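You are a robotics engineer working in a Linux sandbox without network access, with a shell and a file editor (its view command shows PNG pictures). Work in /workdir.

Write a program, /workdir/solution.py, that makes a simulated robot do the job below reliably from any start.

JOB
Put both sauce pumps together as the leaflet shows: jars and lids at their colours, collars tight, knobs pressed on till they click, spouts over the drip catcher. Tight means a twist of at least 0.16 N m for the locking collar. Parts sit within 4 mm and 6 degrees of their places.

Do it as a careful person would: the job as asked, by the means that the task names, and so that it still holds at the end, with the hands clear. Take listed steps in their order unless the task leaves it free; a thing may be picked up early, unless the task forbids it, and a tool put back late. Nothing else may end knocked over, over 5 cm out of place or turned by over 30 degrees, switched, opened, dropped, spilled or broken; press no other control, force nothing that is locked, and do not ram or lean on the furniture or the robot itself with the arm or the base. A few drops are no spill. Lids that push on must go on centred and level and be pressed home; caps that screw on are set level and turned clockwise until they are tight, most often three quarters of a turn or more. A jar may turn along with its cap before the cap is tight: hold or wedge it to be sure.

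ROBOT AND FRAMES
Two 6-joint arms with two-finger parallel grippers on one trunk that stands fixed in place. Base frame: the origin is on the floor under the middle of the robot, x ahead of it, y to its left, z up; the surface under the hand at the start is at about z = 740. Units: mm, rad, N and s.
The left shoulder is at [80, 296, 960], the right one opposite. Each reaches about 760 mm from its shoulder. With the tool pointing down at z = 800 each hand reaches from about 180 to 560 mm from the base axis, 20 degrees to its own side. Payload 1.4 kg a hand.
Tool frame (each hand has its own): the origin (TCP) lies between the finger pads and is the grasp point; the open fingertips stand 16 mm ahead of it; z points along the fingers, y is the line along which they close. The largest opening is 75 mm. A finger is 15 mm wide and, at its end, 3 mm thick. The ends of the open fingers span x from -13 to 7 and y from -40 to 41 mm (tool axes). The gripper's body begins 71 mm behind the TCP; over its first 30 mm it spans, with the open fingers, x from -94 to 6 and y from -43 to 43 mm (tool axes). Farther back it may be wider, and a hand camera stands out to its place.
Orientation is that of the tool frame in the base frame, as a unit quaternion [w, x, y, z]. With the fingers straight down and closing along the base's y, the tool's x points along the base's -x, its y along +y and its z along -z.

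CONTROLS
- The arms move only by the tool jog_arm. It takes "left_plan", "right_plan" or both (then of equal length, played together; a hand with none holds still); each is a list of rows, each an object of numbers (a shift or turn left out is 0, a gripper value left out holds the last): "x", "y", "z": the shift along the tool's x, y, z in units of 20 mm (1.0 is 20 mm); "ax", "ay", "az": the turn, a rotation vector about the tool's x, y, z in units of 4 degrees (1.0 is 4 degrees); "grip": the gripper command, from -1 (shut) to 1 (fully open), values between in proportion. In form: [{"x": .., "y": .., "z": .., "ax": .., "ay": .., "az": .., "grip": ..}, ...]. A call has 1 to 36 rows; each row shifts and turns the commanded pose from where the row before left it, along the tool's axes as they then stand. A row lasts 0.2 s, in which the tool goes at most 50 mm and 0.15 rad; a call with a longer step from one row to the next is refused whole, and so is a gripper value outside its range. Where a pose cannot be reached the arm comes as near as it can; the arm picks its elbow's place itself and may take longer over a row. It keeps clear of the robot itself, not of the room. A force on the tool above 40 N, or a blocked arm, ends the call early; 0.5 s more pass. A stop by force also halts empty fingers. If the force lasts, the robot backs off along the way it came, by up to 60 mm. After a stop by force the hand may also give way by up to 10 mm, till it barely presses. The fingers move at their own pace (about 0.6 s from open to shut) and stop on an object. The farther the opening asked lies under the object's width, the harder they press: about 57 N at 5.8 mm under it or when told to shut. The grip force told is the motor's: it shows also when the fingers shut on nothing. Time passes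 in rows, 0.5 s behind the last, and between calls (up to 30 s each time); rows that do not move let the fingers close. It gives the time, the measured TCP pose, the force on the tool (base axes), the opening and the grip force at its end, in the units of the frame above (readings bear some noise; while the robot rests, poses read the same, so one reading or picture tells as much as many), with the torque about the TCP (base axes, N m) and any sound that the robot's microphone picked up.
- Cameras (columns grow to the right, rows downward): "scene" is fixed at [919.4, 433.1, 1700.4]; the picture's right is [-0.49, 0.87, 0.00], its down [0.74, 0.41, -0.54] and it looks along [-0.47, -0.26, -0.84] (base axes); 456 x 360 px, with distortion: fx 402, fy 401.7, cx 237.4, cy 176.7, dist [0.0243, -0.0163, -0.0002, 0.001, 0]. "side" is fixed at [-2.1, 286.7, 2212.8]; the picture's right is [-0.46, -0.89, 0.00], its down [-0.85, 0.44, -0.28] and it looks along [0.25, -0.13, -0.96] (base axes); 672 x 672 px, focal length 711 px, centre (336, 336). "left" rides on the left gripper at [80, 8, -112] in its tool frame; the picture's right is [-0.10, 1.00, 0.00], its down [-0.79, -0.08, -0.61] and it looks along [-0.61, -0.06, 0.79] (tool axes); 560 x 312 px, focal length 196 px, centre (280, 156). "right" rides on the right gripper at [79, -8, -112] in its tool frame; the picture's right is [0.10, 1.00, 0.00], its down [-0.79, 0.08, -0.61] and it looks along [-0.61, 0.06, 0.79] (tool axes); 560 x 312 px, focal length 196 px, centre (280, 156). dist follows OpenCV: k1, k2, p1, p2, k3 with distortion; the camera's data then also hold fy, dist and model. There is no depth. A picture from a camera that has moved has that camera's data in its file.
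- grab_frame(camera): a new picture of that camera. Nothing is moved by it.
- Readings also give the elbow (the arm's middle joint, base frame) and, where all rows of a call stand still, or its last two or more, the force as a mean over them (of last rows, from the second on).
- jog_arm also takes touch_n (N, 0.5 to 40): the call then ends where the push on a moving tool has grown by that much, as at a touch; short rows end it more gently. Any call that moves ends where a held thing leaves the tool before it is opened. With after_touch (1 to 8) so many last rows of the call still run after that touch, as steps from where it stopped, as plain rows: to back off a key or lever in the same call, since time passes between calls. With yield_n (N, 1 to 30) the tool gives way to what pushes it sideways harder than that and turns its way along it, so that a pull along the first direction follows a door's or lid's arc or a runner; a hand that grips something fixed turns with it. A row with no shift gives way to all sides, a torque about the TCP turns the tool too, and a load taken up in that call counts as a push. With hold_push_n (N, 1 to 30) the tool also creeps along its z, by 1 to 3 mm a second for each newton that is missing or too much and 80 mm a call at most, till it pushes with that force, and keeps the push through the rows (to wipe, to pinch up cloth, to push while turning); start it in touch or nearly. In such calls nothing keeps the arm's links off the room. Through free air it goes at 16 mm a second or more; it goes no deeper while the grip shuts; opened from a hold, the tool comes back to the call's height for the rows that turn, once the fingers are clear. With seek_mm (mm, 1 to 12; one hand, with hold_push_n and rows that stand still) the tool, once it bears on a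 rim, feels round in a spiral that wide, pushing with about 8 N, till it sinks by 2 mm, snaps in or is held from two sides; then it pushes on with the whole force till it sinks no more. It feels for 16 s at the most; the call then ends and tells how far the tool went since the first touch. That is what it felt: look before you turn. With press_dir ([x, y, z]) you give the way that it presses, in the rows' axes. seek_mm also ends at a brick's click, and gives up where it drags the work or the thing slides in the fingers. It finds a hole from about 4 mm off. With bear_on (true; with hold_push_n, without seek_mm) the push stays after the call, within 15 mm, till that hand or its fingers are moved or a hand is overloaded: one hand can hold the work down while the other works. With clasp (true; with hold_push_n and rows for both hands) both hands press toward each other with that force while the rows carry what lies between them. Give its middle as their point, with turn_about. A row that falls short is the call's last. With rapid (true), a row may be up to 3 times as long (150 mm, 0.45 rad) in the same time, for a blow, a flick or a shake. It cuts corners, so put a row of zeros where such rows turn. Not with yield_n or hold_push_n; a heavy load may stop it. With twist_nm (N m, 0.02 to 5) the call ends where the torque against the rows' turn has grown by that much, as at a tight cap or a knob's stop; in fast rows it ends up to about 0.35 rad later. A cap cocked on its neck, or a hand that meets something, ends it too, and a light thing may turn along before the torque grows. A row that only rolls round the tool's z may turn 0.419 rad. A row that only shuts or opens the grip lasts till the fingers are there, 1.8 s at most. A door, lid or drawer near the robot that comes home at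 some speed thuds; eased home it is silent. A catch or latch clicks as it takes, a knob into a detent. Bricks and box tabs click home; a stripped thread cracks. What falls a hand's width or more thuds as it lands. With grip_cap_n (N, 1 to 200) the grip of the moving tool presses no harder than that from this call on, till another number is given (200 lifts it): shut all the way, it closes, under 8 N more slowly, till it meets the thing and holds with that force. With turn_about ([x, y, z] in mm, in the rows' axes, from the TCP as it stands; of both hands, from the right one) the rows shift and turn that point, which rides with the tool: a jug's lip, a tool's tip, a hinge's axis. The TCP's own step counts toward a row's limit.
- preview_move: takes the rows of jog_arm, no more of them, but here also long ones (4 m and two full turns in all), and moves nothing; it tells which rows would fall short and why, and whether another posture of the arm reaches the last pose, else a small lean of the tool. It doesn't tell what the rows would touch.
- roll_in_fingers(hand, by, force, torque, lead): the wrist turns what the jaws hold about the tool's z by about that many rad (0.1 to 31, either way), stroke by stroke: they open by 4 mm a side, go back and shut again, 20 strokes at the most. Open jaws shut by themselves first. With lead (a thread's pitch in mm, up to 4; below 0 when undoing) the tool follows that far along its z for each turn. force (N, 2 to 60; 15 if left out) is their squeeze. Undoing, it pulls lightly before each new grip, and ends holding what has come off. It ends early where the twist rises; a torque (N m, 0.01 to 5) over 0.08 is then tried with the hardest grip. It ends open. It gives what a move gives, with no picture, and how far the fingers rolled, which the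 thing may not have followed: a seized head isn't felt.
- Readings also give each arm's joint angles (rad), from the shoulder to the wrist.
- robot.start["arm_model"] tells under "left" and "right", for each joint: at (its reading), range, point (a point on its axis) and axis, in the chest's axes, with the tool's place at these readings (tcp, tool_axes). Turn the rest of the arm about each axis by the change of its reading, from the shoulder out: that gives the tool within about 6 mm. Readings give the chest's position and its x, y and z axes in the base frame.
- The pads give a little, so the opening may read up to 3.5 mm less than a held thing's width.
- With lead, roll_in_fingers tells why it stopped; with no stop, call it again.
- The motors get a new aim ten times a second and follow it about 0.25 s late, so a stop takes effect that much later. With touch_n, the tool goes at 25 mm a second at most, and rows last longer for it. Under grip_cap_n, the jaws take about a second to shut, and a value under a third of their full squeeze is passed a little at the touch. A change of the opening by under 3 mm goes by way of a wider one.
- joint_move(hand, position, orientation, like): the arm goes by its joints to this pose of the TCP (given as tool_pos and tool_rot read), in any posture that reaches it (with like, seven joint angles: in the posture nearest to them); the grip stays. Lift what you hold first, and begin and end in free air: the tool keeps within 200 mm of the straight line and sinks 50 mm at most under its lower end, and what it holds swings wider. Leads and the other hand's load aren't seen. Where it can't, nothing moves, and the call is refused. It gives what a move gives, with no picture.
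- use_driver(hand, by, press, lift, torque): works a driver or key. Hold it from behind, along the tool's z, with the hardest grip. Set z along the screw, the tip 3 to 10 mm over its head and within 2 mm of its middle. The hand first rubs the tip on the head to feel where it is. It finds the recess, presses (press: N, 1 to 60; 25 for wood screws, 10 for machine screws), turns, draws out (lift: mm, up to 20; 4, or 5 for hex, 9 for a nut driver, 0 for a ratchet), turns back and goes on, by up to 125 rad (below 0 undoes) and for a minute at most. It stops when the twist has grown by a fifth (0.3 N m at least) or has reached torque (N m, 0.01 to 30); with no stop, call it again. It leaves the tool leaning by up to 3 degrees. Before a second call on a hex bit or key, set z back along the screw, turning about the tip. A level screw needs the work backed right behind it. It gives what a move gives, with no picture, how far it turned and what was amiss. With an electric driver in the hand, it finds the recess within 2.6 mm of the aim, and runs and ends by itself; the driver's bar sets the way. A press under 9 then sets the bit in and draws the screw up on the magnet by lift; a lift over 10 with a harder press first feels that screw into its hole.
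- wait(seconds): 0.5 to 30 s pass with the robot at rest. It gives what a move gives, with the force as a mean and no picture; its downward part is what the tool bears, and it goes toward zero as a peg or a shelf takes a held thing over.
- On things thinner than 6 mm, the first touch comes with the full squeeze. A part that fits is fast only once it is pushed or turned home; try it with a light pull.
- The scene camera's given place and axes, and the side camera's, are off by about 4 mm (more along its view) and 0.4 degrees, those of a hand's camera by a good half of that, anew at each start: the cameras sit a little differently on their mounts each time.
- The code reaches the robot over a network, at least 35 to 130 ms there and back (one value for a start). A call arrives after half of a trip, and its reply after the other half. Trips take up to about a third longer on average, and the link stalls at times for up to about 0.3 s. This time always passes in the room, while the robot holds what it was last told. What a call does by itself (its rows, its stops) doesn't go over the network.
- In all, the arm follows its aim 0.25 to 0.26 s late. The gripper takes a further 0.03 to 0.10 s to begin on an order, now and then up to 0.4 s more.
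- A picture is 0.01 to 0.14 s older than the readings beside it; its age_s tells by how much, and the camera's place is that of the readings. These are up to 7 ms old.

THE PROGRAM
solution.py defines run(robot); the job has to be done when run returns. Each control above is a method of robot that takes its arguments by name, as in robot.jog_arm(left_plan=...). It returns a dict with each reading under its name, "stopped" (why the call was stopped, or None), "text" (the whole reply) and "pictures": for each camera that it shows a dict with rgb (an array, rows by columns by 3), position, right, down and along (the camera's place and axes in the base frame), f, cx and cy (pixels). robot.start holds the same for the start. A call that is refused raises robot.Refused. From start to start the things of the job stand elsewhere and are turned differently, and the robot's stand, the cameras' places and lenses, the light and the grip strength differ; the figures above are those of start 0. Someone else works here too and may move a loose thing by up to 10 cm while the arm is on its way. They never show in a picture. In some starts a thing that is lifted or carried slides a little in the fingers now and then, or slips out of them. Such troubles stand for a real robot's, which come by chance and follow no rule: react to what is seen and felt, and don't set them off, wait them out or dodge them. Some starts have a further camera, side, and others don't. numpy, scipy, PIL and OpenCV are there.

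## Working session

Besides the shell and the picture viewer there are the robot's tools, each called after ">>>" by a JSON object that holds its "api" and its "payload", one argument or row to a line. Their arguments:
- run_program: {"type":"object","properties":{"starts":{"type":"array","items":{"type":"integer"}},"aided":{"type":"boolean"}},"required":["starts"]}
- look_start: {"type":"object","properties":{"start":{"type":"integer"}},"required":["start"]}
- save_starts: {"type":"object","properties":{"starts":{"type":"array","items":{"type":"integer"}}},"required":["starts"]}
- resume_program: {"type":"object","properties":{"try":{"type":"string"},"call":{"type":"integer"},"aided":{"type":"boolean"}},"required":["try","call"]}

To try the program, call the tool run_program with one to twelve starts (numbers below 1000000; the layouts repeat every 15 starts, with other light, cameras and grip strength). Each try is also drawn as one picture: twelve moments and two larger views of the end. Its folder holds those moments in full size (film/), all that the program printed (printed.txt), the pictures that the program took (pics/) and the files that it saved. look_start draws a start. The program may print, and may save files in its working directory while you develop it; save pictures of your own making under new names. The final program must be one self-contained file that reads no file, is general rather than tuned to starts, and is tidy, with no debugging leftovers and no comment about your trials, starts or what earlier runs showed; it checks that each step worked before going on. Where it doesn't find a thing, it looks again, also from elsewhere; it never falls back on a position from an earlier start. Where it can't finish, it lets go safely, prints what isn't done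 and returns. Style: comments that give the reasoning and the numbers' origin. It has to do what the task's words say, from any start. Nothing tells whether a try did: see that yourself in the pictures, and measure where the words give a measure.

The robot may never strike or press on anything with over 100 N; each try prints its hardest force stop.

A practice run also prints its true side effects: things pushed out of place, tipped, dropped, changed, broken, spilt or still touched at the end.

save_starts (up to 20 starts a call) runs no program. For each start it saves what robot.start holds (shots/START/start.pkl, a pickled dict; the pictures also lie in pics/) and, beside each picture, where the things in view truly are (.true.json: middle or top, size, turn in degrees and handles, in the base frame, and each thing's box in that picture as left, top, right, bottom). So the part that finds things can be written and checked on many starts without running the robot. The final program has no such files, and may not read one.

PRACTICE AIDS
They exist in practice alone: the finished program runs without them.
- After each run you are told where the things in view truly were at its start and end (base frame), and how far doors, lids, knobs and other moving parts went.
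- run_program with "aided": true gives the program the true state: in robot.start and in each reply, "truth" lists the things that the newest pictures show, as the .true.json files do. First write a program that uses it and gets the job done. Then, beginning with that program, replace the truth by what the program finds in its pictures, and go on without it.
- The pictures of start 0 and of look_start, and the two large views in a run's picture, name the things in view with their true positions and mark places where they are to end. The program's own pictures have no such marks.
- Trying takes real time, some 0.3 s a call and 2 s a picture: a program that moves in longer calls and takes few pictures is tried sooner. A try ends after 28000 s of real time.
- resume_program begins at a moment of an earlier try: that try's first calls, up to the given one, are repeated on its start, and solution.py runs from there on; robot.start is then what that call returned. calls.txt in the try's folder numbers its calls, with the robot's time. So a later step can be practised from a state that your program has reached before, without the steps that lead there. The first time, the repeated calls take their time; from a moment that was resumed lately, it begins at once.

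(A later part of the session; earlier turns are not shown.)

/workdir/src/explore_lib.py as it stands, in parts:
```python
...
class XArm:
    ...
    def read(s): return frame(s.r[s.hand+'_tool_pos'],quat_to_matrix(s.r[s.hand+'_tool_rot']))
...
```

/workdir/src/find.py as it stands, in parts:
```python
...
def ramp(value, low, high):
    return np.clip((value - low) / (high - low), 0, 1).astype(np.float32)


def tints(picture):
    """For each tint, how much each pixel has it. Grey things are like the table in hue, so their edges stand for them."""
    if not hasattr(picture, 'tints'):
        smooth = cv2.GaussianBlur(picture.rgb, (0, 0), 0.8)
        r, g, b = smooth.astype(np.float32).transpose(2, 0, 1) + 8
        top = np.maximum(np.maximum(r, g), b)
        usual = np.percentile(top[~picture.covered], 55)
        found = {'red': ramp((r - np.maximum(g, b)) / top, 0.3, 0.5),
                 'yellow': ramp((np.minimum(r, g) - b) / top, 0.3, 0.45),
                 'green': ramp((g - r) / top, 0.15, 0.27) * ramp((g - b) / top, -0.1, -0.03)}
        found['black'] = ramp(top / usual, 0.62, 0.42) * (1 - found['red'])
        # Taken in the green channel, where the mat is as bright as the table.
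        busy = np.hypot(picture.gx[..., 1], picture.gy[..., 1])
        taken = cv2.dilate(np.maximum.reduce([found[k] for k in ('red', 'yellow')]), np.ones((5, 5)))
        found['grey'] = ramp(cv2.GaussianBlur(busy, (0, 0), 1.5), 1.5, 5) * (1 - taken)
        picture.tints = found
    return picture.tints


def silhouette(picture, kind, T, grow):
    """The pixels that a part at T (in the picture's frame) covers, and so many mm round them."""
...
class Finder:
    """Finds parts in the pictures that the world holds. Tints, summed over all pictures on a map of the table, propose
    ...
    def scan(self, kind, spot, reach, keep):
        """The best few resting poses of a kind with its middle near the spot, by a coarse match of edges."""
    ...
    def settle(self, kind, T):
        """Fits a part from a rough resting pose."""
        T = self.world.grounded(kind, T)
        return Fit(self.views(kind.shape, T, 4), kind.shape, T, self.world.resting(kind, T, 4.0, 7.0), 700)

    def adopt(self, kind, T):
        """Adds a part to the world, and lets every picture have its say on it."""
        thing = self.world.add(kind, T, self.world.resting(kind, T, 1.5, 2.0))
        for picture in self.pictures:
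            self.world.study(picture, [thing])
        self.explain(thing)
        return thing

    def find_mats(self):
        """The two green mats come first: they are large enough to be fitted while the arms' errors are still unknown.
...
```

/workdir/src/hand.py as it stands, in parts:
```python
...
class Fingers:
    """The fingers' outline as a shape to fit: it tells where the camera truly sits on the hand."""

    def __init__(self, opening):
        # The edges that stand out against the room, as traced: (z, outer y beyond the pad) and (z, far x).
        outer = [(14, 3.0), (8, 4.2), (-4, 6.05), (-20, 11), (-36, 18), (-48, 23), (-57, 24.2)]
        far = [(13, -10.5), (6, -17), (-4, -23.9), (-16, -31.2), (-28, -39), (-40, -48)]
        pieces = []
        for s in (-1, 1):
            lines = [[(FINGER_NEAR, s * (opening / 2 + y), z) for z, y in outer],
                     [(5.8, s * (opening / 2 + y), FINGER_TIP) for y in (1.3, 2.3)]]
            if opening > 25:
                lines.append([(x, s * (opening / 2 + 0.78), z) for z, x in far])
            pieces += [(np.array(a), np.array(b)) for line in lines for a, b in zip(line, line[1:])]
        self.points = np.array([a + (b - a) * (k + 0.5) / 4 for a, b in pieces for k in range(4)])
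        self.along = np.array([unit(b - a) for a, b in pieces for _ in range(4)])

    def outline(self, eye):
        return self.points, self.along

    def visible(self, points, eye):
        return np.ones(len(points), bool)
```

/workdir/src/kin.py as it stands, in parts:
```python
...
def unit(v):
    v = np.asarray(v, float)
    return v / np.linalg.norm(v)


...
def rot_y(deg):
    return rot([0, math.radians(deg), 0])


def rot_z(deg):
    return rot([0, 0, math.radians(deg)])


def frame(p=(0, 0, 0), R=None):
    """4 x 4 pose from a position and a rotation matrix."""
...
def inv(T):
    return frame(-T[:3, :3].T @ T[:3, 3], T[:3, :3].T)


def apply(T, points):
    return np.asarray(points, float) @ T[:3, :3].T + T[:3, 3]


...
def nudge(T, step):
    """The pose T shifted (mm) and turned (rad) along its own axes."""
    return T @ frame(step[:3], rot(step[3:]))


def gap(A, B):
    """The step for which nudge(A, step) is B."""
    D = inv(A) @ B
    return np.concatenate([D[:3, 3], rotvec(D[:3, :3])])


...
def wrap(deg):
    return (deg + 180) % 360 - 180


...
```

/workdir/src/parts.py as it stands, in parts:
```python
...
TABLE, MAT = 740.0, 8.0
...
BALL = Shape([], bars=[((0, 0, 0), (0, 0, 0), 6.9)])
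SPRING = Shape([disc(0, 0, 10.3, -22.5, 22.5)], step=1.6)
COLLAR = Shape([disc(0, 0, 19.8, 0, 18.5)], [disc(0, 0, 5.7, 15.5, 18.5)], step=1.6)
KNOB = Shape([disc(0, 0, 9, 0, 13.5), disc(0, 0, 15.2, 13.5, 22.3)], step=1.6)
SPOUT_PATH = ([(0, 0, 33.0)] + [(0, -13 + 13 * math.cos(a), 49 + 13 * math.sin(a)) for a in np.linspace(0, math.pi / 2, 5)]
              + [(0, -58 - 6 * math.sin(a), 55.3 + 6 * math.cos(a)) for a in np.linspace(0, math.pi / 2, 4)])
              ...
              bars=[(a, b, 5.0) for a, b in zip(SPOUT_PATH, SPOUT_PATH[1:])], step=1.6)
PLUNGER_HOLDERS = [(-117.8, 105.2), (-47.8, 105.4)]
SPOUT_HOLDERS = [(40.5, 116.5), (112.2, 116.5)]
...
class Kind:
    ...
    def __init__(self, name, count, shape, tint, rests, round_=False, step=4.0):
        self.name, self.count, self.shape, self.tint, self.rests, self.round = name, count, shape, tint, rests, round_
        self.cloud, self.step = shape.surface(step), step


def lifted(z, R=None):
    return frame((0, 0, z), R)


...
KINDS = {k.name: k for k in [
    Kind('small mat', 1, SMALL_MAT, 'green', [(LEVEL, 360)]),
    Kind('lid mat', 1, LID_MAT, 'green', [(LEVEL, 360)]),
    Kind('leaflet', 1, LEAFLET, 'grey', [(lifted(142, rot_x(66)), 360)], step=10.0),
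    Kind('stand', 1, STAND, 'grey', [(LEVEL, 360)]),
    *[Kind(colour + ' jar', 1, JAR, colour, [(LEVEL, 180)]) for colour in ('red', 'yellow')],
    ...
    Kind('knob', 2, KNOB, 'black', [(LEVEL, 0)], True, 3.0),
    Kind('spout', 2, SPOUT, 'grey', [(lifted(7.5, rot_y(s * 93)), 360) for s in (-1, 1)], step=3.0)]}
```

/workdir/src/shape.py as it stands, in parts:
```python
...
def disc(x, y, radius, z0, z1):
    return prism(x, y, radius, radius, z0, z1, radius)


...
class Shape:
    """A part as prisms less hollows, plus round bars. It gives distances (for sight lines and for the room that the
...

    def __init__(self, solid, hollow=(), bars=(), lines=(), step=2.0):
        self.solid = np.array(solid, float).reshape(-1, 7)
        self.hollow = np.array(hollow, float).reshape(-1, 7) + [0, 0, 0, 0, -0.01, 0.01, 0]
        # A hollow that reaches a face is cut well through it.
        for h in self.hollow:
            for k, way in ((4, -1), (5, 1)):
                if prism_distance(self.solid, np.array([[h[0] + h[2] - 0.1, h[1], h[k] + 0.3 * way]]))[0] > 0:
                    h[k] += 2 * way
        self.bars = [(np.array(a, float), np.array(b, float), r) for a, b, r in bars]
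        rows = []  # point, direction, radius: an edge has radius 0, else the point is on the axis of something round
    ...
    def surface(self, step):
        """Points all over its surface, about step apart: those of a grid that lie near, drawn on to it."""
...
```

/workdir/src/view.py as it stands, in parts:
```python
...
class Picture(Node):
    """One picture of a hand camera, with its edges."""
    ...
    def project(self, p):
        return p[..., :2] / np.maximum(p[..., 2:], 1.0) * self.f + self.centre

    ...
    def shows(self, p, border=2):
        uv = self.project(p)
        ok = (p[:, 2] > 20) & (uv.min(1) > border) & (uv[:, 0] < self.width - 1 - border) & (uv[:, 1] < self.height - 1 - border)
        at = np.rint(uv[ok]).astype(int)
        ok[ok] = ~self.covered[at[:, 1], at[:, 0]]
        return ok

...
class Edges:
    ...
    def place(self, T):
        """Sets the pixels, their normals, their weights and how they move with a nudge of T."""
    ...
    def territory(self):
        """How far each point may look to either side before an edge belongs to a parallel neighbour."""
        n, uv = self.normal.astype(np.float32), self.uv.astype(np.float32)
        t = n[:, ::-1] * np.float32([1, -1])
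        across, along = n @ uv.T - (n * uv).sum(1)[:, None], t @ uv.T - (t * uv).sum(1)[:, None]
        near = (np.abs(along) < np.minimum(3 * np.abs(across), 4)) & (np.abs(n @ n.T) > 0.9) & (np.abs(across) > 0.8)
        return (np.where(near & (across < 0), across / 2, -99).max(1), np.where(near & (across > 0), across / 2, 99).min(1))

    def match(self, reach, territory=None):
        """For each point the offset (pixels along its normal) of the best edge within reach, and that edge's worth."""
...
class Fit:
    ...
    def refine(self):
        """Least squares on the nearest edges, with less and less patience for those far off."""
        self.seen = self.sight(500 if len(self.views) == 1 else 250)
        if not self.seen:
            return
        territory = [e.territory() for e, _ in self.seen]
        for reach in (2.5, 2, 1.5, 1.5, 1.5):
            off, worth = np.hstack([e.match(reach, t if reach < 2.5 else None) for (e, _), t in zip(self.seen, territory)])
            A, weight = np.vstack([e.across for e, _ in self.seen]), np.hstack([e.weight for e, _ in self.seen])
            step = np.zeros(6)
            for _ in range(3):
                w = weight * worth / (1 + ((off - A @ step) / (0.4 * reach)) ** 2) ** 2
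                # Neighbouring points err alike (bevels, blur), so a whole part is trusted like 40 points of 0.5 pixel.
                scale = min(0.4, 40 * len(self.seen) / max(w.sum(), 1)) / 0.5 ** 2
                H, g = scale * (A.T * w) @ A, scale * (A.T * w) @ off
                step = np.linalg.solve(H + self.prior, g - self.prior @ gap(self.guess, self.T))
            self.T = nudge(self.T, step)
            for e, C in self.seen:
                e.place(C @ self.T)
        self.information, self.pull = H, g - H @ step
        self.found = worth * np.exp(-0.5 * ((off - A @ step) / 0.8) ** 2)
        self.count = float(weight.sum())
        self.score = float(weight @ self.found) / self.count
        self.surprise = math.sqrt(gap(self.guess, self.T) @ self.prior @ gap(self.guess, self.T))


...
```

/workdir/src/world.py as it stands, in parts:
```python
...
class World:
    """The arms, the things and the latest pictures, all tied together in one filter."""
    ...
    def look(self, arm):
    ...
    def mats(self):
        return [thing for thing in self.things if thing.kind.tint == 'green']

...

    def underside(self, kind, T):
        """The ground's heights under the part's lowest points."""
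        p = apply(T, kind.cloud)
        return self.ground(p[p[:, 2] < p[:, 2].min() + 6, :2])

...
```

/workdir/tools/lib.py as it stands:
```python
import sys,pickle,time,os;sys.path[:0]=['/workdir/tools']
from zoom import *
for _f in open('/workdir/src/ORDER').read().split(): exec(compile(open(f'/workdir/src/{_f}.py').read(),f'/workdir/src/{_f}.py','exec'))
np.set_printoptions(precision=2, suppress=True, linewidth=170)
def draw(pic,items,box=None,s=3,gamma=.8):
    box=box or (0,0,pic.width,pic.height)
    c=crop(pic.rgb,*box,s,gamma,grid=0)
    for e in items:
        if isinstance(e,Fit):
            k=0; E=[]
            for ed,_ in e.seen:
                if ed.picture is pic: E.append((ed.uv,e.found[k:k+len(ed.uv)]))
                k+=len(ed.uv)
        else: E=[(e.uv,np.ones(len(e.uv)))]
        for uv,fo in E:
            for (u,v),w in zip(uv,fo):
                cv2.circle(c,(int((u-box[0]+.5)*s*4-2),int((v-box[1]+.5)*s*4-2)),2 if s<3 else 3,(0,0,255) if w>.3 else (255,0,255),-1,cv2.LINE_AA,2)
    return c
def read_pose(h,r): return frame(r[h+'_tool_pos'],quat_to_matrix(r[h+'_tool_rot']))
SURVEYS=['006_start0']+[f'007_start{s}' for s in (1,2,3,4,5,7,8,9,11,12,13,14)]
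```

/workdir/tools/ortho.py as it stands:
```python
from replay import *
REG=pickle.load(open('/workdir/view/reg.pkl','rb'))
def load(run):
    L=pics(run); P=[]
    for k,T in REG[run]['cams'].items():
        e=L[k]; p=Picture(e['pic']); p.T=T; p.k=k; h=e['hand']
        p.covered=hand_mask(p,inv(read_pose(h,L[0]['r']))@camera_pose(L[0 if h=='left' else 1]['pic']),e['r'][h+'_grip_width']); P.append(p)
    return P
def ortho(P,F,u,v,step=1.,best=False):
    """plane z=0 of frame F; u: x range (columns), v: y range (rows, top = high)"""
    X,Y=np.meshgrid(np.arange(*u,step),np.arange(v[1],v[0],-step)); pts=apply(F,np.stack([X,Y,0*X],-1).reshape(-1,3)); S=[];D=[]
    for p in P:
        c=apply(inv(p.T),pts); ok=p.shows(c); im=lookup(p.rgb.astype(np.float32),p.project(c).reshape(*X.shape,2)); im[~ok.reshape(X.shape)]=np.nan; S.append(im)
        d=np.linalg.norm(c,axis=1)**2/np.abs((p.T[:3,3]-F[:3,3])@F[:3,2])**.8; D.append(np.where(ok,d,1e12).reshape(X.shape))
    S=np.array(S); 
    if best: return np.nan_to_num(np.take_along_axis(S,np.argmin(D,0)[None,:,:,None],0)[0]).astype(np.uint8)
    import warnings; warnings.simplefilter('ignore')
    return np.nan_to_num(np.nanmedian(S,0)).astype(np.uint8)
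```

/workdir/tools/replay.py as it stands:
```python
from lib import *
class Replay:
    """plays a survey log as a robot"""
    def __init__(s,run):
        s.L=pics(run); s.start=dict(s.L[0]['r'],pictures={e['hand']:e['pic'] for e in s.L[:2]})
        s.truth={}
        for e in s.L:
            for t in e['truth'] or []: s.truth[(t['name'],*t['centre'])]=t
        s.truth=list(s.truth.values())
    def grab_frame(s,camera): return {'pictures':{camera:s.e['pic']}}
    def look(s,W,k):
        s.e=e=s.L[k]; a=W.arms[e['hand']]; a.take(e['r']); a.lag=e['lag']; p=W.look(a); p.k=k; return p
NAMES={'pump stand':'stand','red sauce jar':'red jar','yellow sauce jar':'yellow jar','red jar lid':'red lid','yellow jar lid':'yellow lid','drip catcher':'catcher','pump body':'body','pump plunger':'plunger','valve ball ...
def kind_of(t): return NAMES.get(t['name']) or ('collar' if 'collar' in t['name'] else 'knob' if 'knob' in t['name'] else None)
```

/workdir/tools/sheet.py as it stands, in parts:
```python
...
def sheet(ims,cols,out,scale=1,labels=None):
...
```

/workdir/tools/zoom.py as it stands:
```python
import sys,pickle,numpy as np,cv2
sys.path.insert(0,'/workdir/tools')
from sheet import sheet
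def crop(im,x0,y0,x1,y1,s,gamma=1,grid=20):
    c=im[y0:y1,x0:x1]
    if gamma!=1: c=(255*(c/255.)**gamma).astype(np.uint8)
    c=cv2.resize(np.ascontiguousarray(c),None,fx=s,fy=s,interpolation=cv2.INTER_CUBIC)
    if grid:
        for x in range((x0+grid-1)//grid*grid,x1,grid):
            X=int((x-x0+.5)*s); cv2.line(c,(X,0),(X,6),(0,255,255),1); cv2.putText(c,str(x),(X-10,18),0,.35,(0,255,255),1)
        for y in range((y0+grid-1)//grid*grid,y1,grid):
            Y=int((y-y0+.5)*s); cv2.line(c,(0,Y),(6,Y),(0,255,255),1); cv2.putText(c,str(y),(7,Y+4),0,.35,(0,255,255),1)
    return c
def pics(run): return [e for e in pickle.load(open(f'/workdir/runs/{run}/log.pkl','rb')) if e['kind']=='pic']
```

View /workdir/view/a.png

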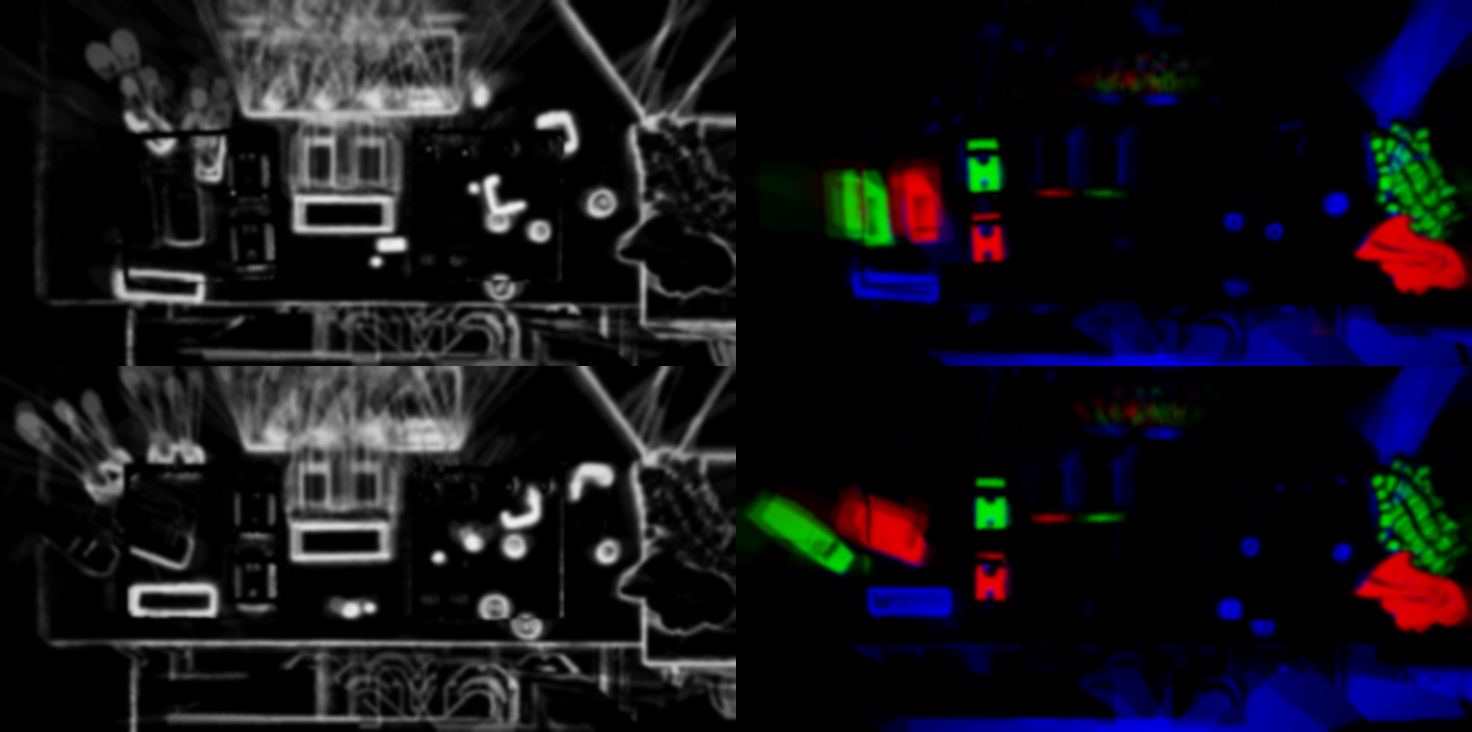

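```bash
cd /workdir; cat >> src/find.py <<'E'

    def tinted(self, kind, fit):
        """The area (mm²) of the fitted part that has its tint, less the area that has not."""
        areas = []
        for picture, C, _ in fit.views:
            mask = silhouette(picture, kind, C @ fit.T, -1.0) & ~self.explained[picture]
            areas.append((2 * tints(picture)[kind.tint][mask] - 1).sum() * (apply(C @ fit.T, kind.shape.middle)[2] / picture.f) ** 2)
        return float(np.mean(areas))

    def missing(self, names):
        return [KINDS[n] for n in names if sum(t.name == n for t in self.world.things) < KINDS[n].count]

    def best_at(self, kinds, spot):
        """The kind and fit that account best for what lies at the spot, or None."""
        options = []
        for kind in kinds:
            for T in self.scan(kind, spot, min(0.45 * kind.shape.radius + 4, 60), 1 if kind.round else 3):
                fit = self.settle(kind, T)
                if fit.count:
                    area = self.tinted(kind, fit)
                    if DEBUG: print('   ', kind.name, apply(fit.T, kind.shape.middle).round(), round(fit.score, 2), round(area), round(fit.count))
                    if fit.score > kind.least_score and (area > 0 or kind.tint == 'grey' and kind.shape.radius > 60):
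                        options.append(((fit.score - 0.25) * math.sqrt(max(area, 1) if kind.shape.radius < 60 or kind.tint != 'grey' else 1), kind, fit))
        return max(options, key=lambda o: o[0])[1:] if options else None

    def find(self, names, near, within, misses=4):
        """Looks for the missing parts among kinds of one tint, at the most promising places within reach of near."""
        liking = np.exp(-0.5 * (np.linalg.norm(self.cells - near, axis=-1) / within) ** 4) * self.world.on_table(self.cells)
        while misses and self.missing(names):
            kinds = self.missing(names)
            size = min(kind.shape.radius for kind in kinds) * 0.35
            heat = self.heat(kinds[0].tint, 8, size) * liking
            if heat.max() < 0.08:
                return
            spot = self.cells[np.unravel_index(heat.argmax(), heat.shape)]
            best = self.best_at(kinds, spot)
            if DEBUG: print(spot, round(heat.max(), 2), best and best[0].name)
            if best:
                self.adopt(best[0], best[1].T)
            else:
                liking = liking * (np.linalg.norm(self.cells - spot, axis=-1) > max(1.5 * size, 15))
                misses -= 1

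    def find_all(self):
        small, large = [mat.T for mat in self.world.mats()]
        middle = (small[:2, 3] + large[:2, 3]) / 2
        for colour in ('red', 'yellow'):
            self.find([colour + ' lid', colour + ' jar'], large[:2, 3], 400)
        for kind in self.missing(['leaflet']):
            best = self.best_at([kind], middle + [240, 0])
            if best:
                self.adopt(kind, best[1].T)
        self.find(['stand'], middle, 180)
        self.find(['catcher'], large[:2, 3], 400)
        self.find(['body'], large[:2, 3], 450)
        for x, y in PLUNGER_HOLDERS:
            fit = self.settle(KINDS['plunger'], small @ frame((x, y, MAT)))
            if DEBUG: print('plunger', fit.score)
            if fit.score > 0.4:
                self.adopt(KINDS['plunger'], fit.T)
        self.find(['collar', 'knob'], small[:2, 3], 400)
        self.find(['spout', 'spring', 'ball', 'plunger'], small[:2, 3] + [0, 100], 500, 8)
E
python - <<'E'
s=open('/workdir/src/world.py').read()
s=s.replace('''    def underside(''','''    def on_table(self, xy):
        """The table ends a little in front of the mats."""
        return xy[..., 0] > min(mat.T[0, 3] for mat in self.mats()) - 205

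    def underside(''')
open('/workdir/src/world.py','w').write(s)
s=open('/workdir/src/parts.py').read()
s=s.replace("self.cloud, self.step = shape.surface(step), step","self.cloud, self.step = shape.surface(step), step\n        self.least_score = 0.4")
open('/workdir/src/parts.py','w').write(s)
E
cat > tools/det1.py <<'E'
from replay import *
import lib
REG=pickle.load(open('/workdir/view/reg.pkl','rb'))
idx=eval(sys.argv[1]); lib.DEBUG=len(sys.argv)>2
for run in [SURVEYS[i] for i in idx]:
    t0=time.time(); R=Replay(run); W=World(R)
    for k in range(2,18): R.look(W,k)
    F=Finder(W); F.find_mats(); F.find_all(); th=dict(REG[run]['things'])
    G=th['small mat']@inv(W.things[0].T)
    # align by the things that match
    A=[];B=[]
    for t in W.things:
        if t.name in('red lid','yellow lid','stand','small mat'): A.append(t.T[:2,3]);B.append(th[t.name][:2,3])
    M=cv2.estimateAffinePartial2D(np.array(A),np.array(B),method=cv2.LMEDS)[0]; a=math.degrees(math.atan2(M[1,0],M[0,0])); Rz=rot_z(a); G=frame([*(np.mean(B,0)-Rz[:2,:2]@np.mean(A,0)),0],Rz)
    res=[]; used=set()
    for t in R.truth:
        k=kind_of(t)
        if not k: continue
        c=[(np.linalg.norm(apply(G@x.T,x.shape.middle)-t['centre']),x) for x in W.things if x.name==k]
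        d,x=min(c,key=lambda c:c[0]) if c else (999,None)
        if d>4: res.append(f"{k}{t['centre']}t{t['tilt']}:{d:.0f}")
        elif not x.kind.round and k!='spout':
            Rm=(G@x.T)[:3,:3]; dy=wrap(math.degrees(math.atan2(Rm[1,0],Rm[0,0]))-t['yaw'])
            if x.kind.rests[0][1]==180: dy=wrap(2*dy)/2
            if abs(dy)>3: res.append(f"{k} yaw {dy:.0f}")
    print(run,round(time.time()-t0),'missing',[k.name for k in F.missing(KINDS)],res,flush=True)
    pickle.dump(dict(cams={p.k:p.T for p in W.pictures},things=[(t.name,t.T) for t in W.things]),open(f'/workdir/view/det_{run}.pkl','wb'))
E
OMP_NUM_THREADS=1 python tools/det1.py "[0]" d 2>&1 | cut -c1-200
```

```text
    red lid [442. 525. 752.] 0.19 2917 922
    red lid [438. 524. 765.] 0.17 2261 918
    red lid [442. 525. 752.] 0.2 2965 920
    red jar [420. 477. 790.] 0.47 5350 843
    red jar [426. 459. 791.] 0.11 1922 831
    red jar [442. 501. 791.] 0.21 2978 828
[468. 496.] 0.7 red jar
    red lid [369. 348. 765.] 0.63 1959 940
    red lid [374. 348. 752.] 0.36 2061 940
    red lid [369. 348. 765.] 0.44 1546 940
[364. 348.] 0.62 red lid
    yellow lid [512. 356. 764.] 0.77 2622 890
    yellow lid [521. 362. 752.] 0.41 2403 846
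    yellow lid [512. 356. 764.] 0.55 2284 883
    yellow jar [473. 312. 788.] 0.21 -3744 890
    yellow jar [497. 354. 792.] 0.15 -3830 893
    yellow jar [472. 369. 790.] 0.09 -2302 856
[508. 352.] 0.68 yellow lid
    yellow jar [415. 569. 790.] 0.67 5173 851
    yellow jar [415. 569. 791.] 0.67 5164 844
    yellow jar [415. 569. 791.] 0.65 5167 843
[436. 592.] 0.6 yellow jar
    leaflet [690. 151. 878.] 0.52 2090 880
    leaflet [691. 151. 878.] 0.52 2102 881
    leaflet [687. 150. 884.] 0.63 3971 901
    stand [483. 162. 766.] 0.68 -7221 934
    stand [536. 162. 766.] 0.43 -6551 916
    stand [483. 162. 766.] 0.68 -7228 934
[484. 192.] 0.33 stand
    catcher [279. 526. 755.] 0.47 3875 907
    catcher [278. 526. 756.] 0.42 3774 895
    catcher [303. 533. 756.] 0.13 -1065 959
[280. 556.] 0.39 catcher
    body [542. 432. 800.] 0.74 683 847
    body [542. 432. 800.] 0.73 683 846
    body [519. 414. 800.] 0.35 -983 870
[524. 416.] 0.4 body
    body [598. 549. 797.] 0.55 718 819
    body [598. 549. 797.] 0.54 721 813
    body [594. 549. 800.] 0.33 210 822
[576. 536.] 0.32 body
plunger 0.5606387776616899
plunger 0.6392258791478246
    collar [ 444. -352.  750.] 0.7 866 562
    knob [ 433. -348.  751.] 0.26 866 390
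[ 444. -352.] 0.78 collar
    collar [ 404. -149.  757.] 0.18 -337 485
    knob [ 405. -145.  759.] 0.6 313 332
[ 412. -148.] 0.56 knob
    collar [ 384. -231.  757.] 0.22 -663 606
    knob [ 386. -226.  759.] 0.7 79 394
[ 392. -228.] 0.48 knob
    collar [ 645. -467.  749.] 0.15 1817 611
[ 644. -464.] 0.43 None
    collar [ 644. -466.  749.] 0.16 1754 619
[ 644. -448.] 0.42 None
    collar [ 645. -467.  749.] 0.15 1810 613
[ 660. -468.] 0.42 None
    collar [ 276. -152.  756.] 0.74 -52 561
[ 280. -148.] 0.41 None
    spout [378.  62. 749.] 0.21 -92 680
    spout [370.  59. 749.] 0.21 -751 777
    spout [356.  78. 749.] 0.12 -546 779
    spring [361.  67. 750.] 0.44 1162 390
    ball [359.  51. 747.] 0.35 264 123
[360.  52.] 0.94 spring
    spout [ 460. -162.  758.] 0.34 1564 855
    spout [ 476. -153.  756.] 0.19 23 862
    spout [ 465. -161.  758.] 0.32 1471 860
    spring [ 485. -145.  758.] 0.17 -158 399
    ball [ 479. -133.  755.] 0.28 175 128
[ 488. -132.] 0.92 None
    spout [ 460. -162.  758.] 0.34 1570 855
    spout [ 460. -162.  758.] 0.34 1567 855
    spout [ 465. -150.  758.] 0.21 -114 849
    spring [ 445. -159.  758.] 0.31 -90 378
    ball [ 428. -180.  755.] 0.21 33 128
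[ 436. -176.] 0.92 None
    spout [ 460. -162.  758.] 0.34 1564 860
    spout [ 410. -183.  756.] 0.17 15 630
    spout [ 455. -163.  757.] 0.3 933 838
    spring [ 450. -144.  758.] 0.3 126 396
    ball [ 424. -166.  755.] 0.22 80 128
[ 432. -160.] 0.9 None
    spout [ 460. -162.  758.] 0.34 1566 857
    spout [ 407. -125.  757.] 0.15 -536 601
    spout [ 403. -173.  758.] 0.24 243 564
    spring [ 450. -145.  758.] 0.3 126 395
    ball [ 438. -144.  755.] 0.25 93 128
[ 428. -144.] 0.89 None
    spout [ 457. -155.  757.] 0.24 1014 835
    spout [ 477. -153.  757.] 0.19 -70 858
    spout [ 457. -154.  757.] 0.31 583 872
    spring [ 455. -143.  758.] 0.3 107 405
    ball [ 479. -133.  755.] 0.28 175 128
[ 472. -128.] 0.89 None
    spout [ 460. -162.  758.] 0.34 1568 857
    spout [ 457. -154.  757.] 0.3 582 872
    spout [ 476. -153.  756.] 0.2 20 861
    spring [ 455. -143.  758.] 0.3 108 405
    ball [ 438. -144.  755.] 0.25 96 128
[ 452. -132.] 0.88 None
    spout [349.  61. 748.] 0.16 -881 834
    spout [344.  72. 749.] 0.11 -752 723
    spout [345.  63. 749.] 0.16 -1045 798
    spring [331.  95. 763.] 0.14 -265 309
    ball [327.  98. 747.] 0.66 237 128
[328.  96.] 0.87 ball
    spout [ 460. -162.  758.] 0.33 1565 836
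    spout [ 460. -162.  758.] 0.33 1566 841
    spout [ 464. -161.  757.] 0.21 387 834
    spring [ 422. -176.  758.] 0.32 -33 303
    ball [ 448. -183.  755.] 0.13 -45 128
[ 440. -192.] 0.86 None
    spout [ 588. -257.  747.] 0.35 952 709
    spout [ 585. -259.  752.] 0.32 590 614
    spout [ 582. -267.  752.] 0.27 315 784
    spring [ 597. -251.  748.] 0.48 388 218
    ball [ 599. -236.  747.] 0.25 134 126
[ 608. -236.] 0.86 spring
    spout [441. -98. 757.] 0.18 -544 878
    spout [ 458. -121.  756.] 0.15 -767 812
    spout [444. -97. 758.] 0.17 -371 870
    ball [474. -97. 755.] 0.65 258 128
[476. -96.] 0.86 ball
    spout [670. -92. 748.] 0.12 -147 789
    spout [684. -94. 748.] 0.18 69 747
    spout [ 677. -128.  748.] 0.13 -407 803
[ 668. -108.] 0.49 None
006_start0 21 missing ['collar', 'spout'] ['spout[468.0, -153.0, 756.0]t95:999', 'spring[661.0, -107.0, 762.0]t0:153', 'spout[588.0, -263.0, 748.0]t95:999']
```

```bash
cd /workdir; OMP_NUM_THREADS=1 python - <<'E'
import sys;sys.path.insert(0,'/workdir/tools')
from replay import *
S=pickle.load(open('view/state.pkl','rb'))
out=[]
for run in ['004_start6','004_start7','004_start10','003_start0']:
    L=pics(run); cams=S['runs'][run]['cams']; tr={}
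    for e in L:
        for t in e['truth'] or []:
            if 'spout' in t['name']: tr[tuple(t['centre'])]=t
    print(run,list(tr.values()),type(cams))
    for c,t in tr.items():
        cand=[]
        for k,T in (cams.items() if isinstance(cams,dict) else enumerate(cams)):
            if T is None: continue
            p=Picture(L[k]['pic']); q=apply(inv(T),[c]); uv=p.project(q)[0]
            if q[0,2]>30 and 50<uv[0]<510 and 35<uv[1]<(125 if 140<uv[0]<430 else 270): cand.append((q[0,2],k,uv))
        for d,k,uv in sorted(cand,key=lambda c:c[0])[:2]:
            r=int(60*196/d); im=cv2.copyMakeBorder(L[k]['pic']['rgb'],100,100,100,100,0); u,v=uv.astype(int)+100
            out.append(cv2.resize(im[v-r:v+r,u-r:u+r],(400,400),interpolation=cv2.INTER_CUBIC))
sheet(out[:12],4,'view/a.png',1)
E
```

```text
004_start6 [{'name': 'pump spout', 'centre': [561.0, -181.0, 752.0], 'size': [18.0, 80.0, 68.0], 'yaw': -167.0, 'tilt': 84, 'foot_top_z': [731.0, 772.0]}, {'name': 'pump spout', 'centre': [406.0, -314.0, 748.0], 'size': [18.0, 80.0, 68.0], 'yaw': -55.0, 'tilt': 95, 'foot_top_z': [736.0, 761.0]}] <class 'dict'>
004_start7 [{'name': 'pump spout', 'centre': [557.0, -296.0, 756.0], 'size': [18.0, 80.0, 68.0], 'yaw': -69.0, 'tilt': 94, 'foot_top_z': [744.0, 768.0]}, {'name': 'pump spout', 'centre': [616.0, -403.0, 748.0], 'size': [18.0, 80.0, 68.0], 'yaw': -115.0, 'tilt': 95, 'foot_top_z': [736.0, 761.0]}] <class 'dict'>
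004_start10 [{'name': 'pump spout', 'centre': [504.0, -276.0, 756.0], 'size': [18.0, 80.0, 68.0], 'yaw': -72.0, 'tilt': 95, 'foot_top_z': [744.0, 769.0]}, {'name': 'pump spout', 'centre': [472.0, -463.0, 748.0], 'size': [18.0, 80.0, 68.0], 'yaw': -7.0, 'tilt': 95, 'foot_top_z': [736.0, 761.0]}] <class 'dict'>
003_start0 [{'name': 'pump spout', 'centre': [468.0, -153.0, 756.0], 'size': [18.0, 80.0, 68.0], 'yaw': -76.0, 'tilt': 95, 'foot_top_z': [744.0, 769.0]}, {'name': 'pump spout', 'centre': [588.0, -263.0, 748.0], 'size': [18.0, 80.0, 68.0], 'yaw': 105.0, 'tilt': 95, 'foot_top_z': [736.0, 761.0]}] <class 'dict'>
```

View /workdir/view/a.png

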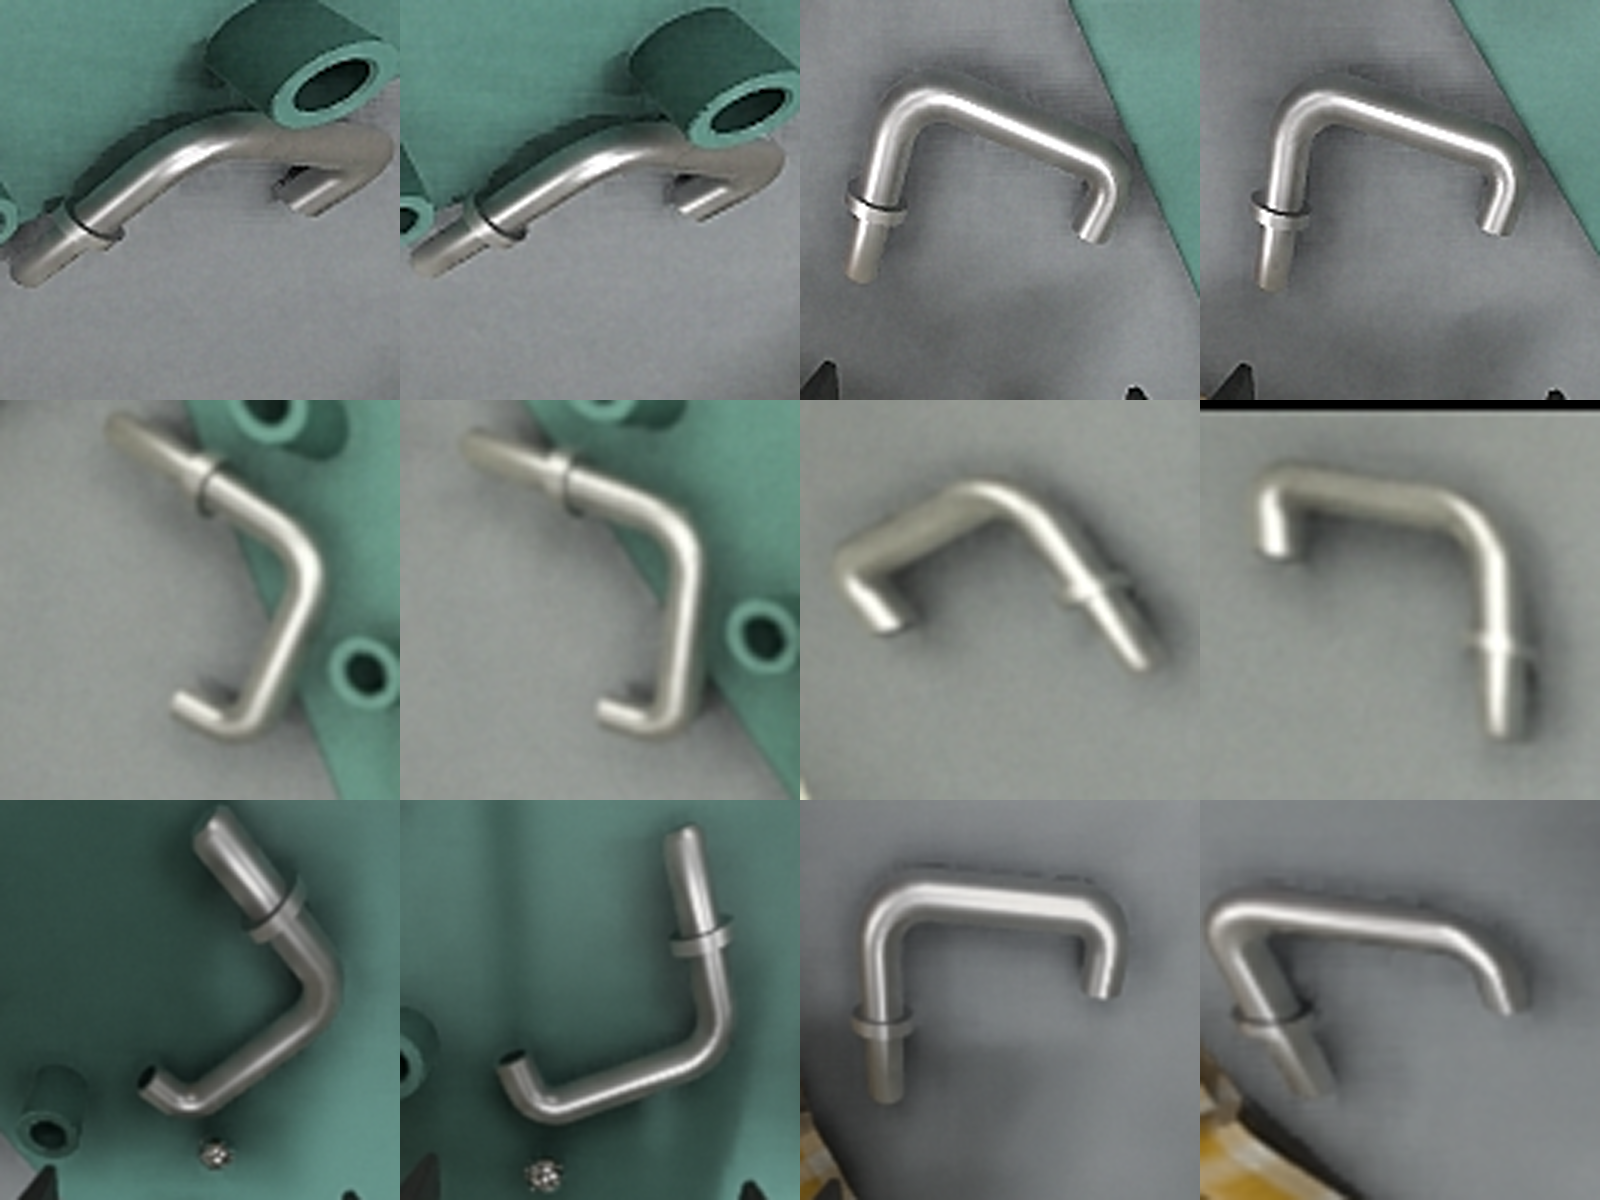

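```bash
cd /workdir; OMP_NUM_THREADS=1 python - <<'E'
import sys;sys.path.insert(0,'/workdir/tools')
from ortho import *
S=pickle.load(open('view/state.pkl','rb'))
out=[]
for run,c,yaw in [('004_start6',(406,-314,747),-55),('003_start0',(588,-263,747),105),('003_start0',(468,-153,755),-76),('004_start10',(504,-276,755),-72)]:
    L=pics(run); cams=S['runs'][run]['cams']; P=[]
    for k,T in cams.items():
        p=Picture(L[k]['pic']); p.T=T; p.covered[120:,140:430]=True
        if p.shows(apply(inv(T),[c]),25)[0]: 
            v=T[:3,3]-c; P.append((np.linalg.norm(v)**3/v[2]**2,p))
    P=[p for _,p in sorted(P,key=lambda a:a[0])[:2]]
    for p in P:
        im=ortho([p],frame(c,rot_z(yaw)),(-50,50),(-50,50),.25)
        for g in range(0,400,40): im[g,::4]=(255,0,0); im[::4,g]=(255,0,0)
        v=unit(rot_z(-yaw)@(p.T[:3,3]-c)); cv2.putText(im,str(v.round(2)),(5,15),0,.5,(255,255,0),1); out.append(im)
sheet(out,4,'view/a.png',1)
E
```

```text
(no output)
```

View /workdir/view/a.png

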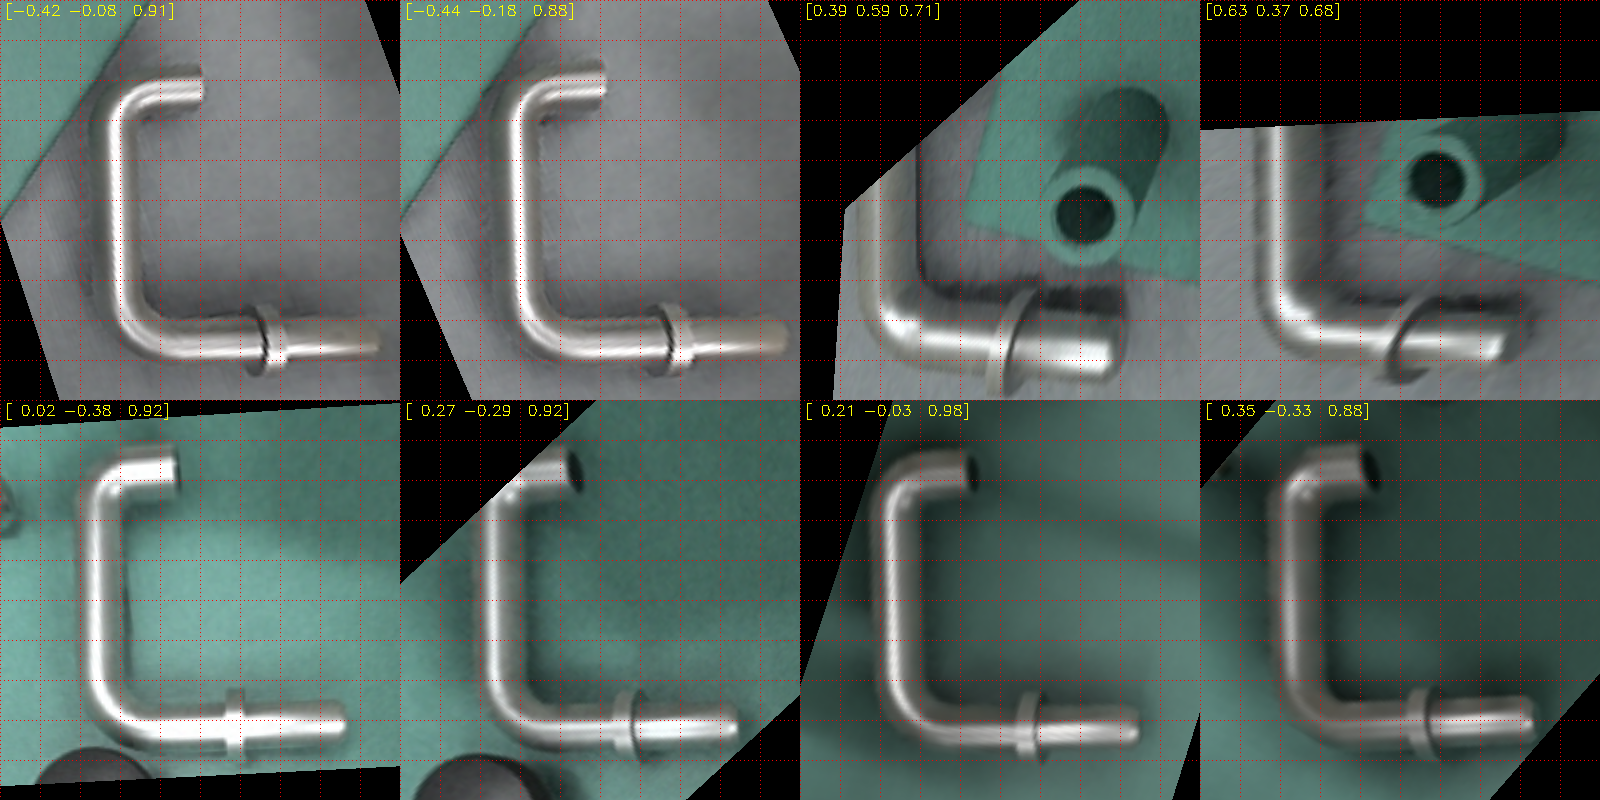

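```bash
cd /workdir; python - <<'E'
s=open('/workdir/src/view.py').read()
a=s.index("        territory = [e.territory() for e, _ in self.seen]"); b=s.index("        self.count = float(weight.sum())")
s=s[:a]+'''        territory = [e.territory() for e, _ in self.seen]
        loose = [self.shape.slack * e.picture.f / np.linalg.norm((C @ self.T)[:3, 3]) for e, C in self.seen]
        slack = np.repeat(loose, [len(e.p) for e, _ in self.seen])
        for reach in (2.5, 2, 1.5, 1.5, 1.5):
            off, worth = np.hstack([e.match(reach + round(2 * more) / 2, t if reach < 2.5 else None)
                                    for (e, _), t, more in zip(self.seen, territory, loose)])
            A, weight = np.vstack([e.across for e, _ in self.seen]), np.hstack([e.weight for e, _ in self.seen])
            step = np.zeros(6)
            for _ in range(3):
                w = weight * worth / (1 + ((off - A @ step) / (0.4 * reach + 1.5 * slack)) ** 2) ** 2
                # Neighbouring points err alike (bevels, blur), so a whole part is trusted like 40 points of 0.5 pixel.
                w *= min(0.4, 40 * len(self.seen) / max(w.sum(), 1)) / (0.5 + slack) ** 2
                H, g = (A.T * w) @ A, (A.T * w) @ off
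                step = np.linalg.solve(H + self.prior, g - self.prior @ gap(self.guess, self.T))
            self.T = nudge(self.T, step)
            for e, C in self.seen:
                e.place(C @ self.T)
        self.information, self.pull = H, g - H @ step
        self.found = worth * np.exp(-0.5 * ((off - A @ step) / (0.8 + slack)) ** 2)
'''+s[b:]
open('/workdir/src/view.py','w').write(s)
s=open('/workdir/src/shape.py').read()
s=s.replace("lines=(), step=2.0):\n","lines=(), step=2.0, slack=0.0):\n        self.slack = slack  # mm by which its seen edges may stray, as on a mirroring tube\n")
open('/workdir/src/shape.py','w').write(s)
s=open('/workdir/src/hand.py').read()
s=s.replace('''sits on the hand."""
''','''sits on the hand."""

    slack = 0.0
''')
open('/workdir/src/hand.py','w').write(s)
s=open('/workdir/src/parts.py').read()
a=s.index('SPOUT_PATH ='); b=s.index('PLUNGER_HOLDERS =')
s=s[:a]+'''# A spout's tube has a radius of 6 mm, but its outer band mirrors the table, so it looks thinner.
SPOUT_PATH = ([(0, 0, 33.0)] + [(0, -14 + 14 * math.cos(a), 48 + 14 * math.sin(a)) for a in np.linspace(0, math.pi / 2, 4)]
              + [(0, -57 - 8 * math.sin(a), 54 + 8 * math.cos(a)) for a in np.linspace(0, math.pi / 2, 3)])
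SPOUT = Shape([disc(0, 0, 4.5, 0, 24), disc(0, 0, 8.8, 24, 28), disc(0, 0, 4.5, 28, 33), disc(0, -65, 4.5, 42, 54)],
              bars=[(a, b, 4.5) for a, b in zip(SPOUT_PATH, SPOUT_PATH[1:])], step=1.6, slack=1.2)
'''+s[b:]
s=s.replace("SPRING = Shape([disc(0, 0, 10.3, -22.5, 22.5)], step=1.6)","SPRING = Shape([disc(0, 0, 10.1, -22.2, 22.2)], step=1.6, slack=0.4)")
s=s.replace("[(lifted(7.5, rot_y(s * 93)), 360) for s in (-1, 1)]","[(lifted(10.8, rot_y(s * 95)), 360) for s in (-1, 1)]")
open('/workdir/src/parts.py','w').write(s)
s=open('/workdir/src/find.py').read()
s=s.replace("ramp(top / usual, 0.62, 0.42)","ramp(top / usual, 0.72, 0.5)")
open('/workdir/src/find.py','w').write(s)
E
OMP_NUM_THREADS=1 python tools/det1.py "range(0,13,2)" > /tmp/d0.txt 2>&1 & OMP_NUM_THREADS=1 python tools/det1.py "range(1,13,2)" >/tmp/d1.txt 2>&1; wait; cat /tmp/d0.txt /tmp/d1.txt
```

```text
006_start0 16 missing [] ['spout[468.0, -153.0, 756.0]t95:7', 'spring[661.0, -107.0, 762.0]t0:152', 'spout[588.0, -263.0, 748.0]t95:9']
007_start2 23 missing ['collar', 'spout'] ['spout[580.0, -342.0, 748.0]t95:154']
007_start4 25 missing ['spout'] ['spout[577.0, -265.0, 782.0]t4:999', 'yellow jar[521.0, 507.0, 790.0]t9:5', 'spout[643.0, -308.0, 752.0]t96:999']
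007_start7 24 missing ['spring', 'spout'] ['spring[230.0, -296.0, 762.0]t0:122', 'spout[557.0, -296.0, 756.0]t94:5', 'spout[616.0, -403.0, 748.0]t95:118']
007_start9 18 missing [] ['spout[519.0, -240.0, 756.0]t95:5', 'yellow jar[382.0, 586.0, 787.0]t5:4', 'spout[471.0, -360.0, 752.0]t84:7']
007_start12 19 missing ['collar'] ['spout[541.0, -281.0, 756.0]t95:6', 'spout[638.0, -410.0, 748.0]t95:4']
007_start14 22 missing ['leaflet', 'body', 'ball', 'spout'] ['body[496.0, 558.0, 800.0]t0:110', 'ball[231.0, 261.0, 747.0]t0:604', 'spring[257.0, -115.0, 770.0]t0:153', 'spout[438.0, -174.0, 756.0]t95:5', 'spout[609.0, -323.0, 748.0]t95:225']
007_start1 15 missing [] ['spout[566.0, -183.0, 756.0]t95:4']
007_start3 13 missing [] ['spout[498.0, -176.0, 756.0]t95:4', 'spout[583.0, -277.0, 752.0]t88:7']
007_start5 19 missing [] ['body[658.0, 495.0, 798.0]t8:5', 'spout[605.0, -230.0, 756.0]t95:5', 'yellow jar[509.0, 520.0, 789.0]t7:5', 'spout[537.0, -340.0, 756.0]t95:8']
007_start8 21 missing ['ball', 'collar'] ['ball[543.0, -136.0, 755.0]t0:246', 'collar[251.0, -199.0, 757.0]t0:218']
007_start11 15 missing [] ['spout[580.0, -115.0, 756.0]t95:9', 'yellow jar[445.0, 656.0, 790.0]t9:9']
007_start13 18 missing ['spring', 'collar', 'knob'] ['spring[220.0, -382.0, 762.0]t0:608', 'spout[505.0, -190.0, 754.0]t97:8']
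```

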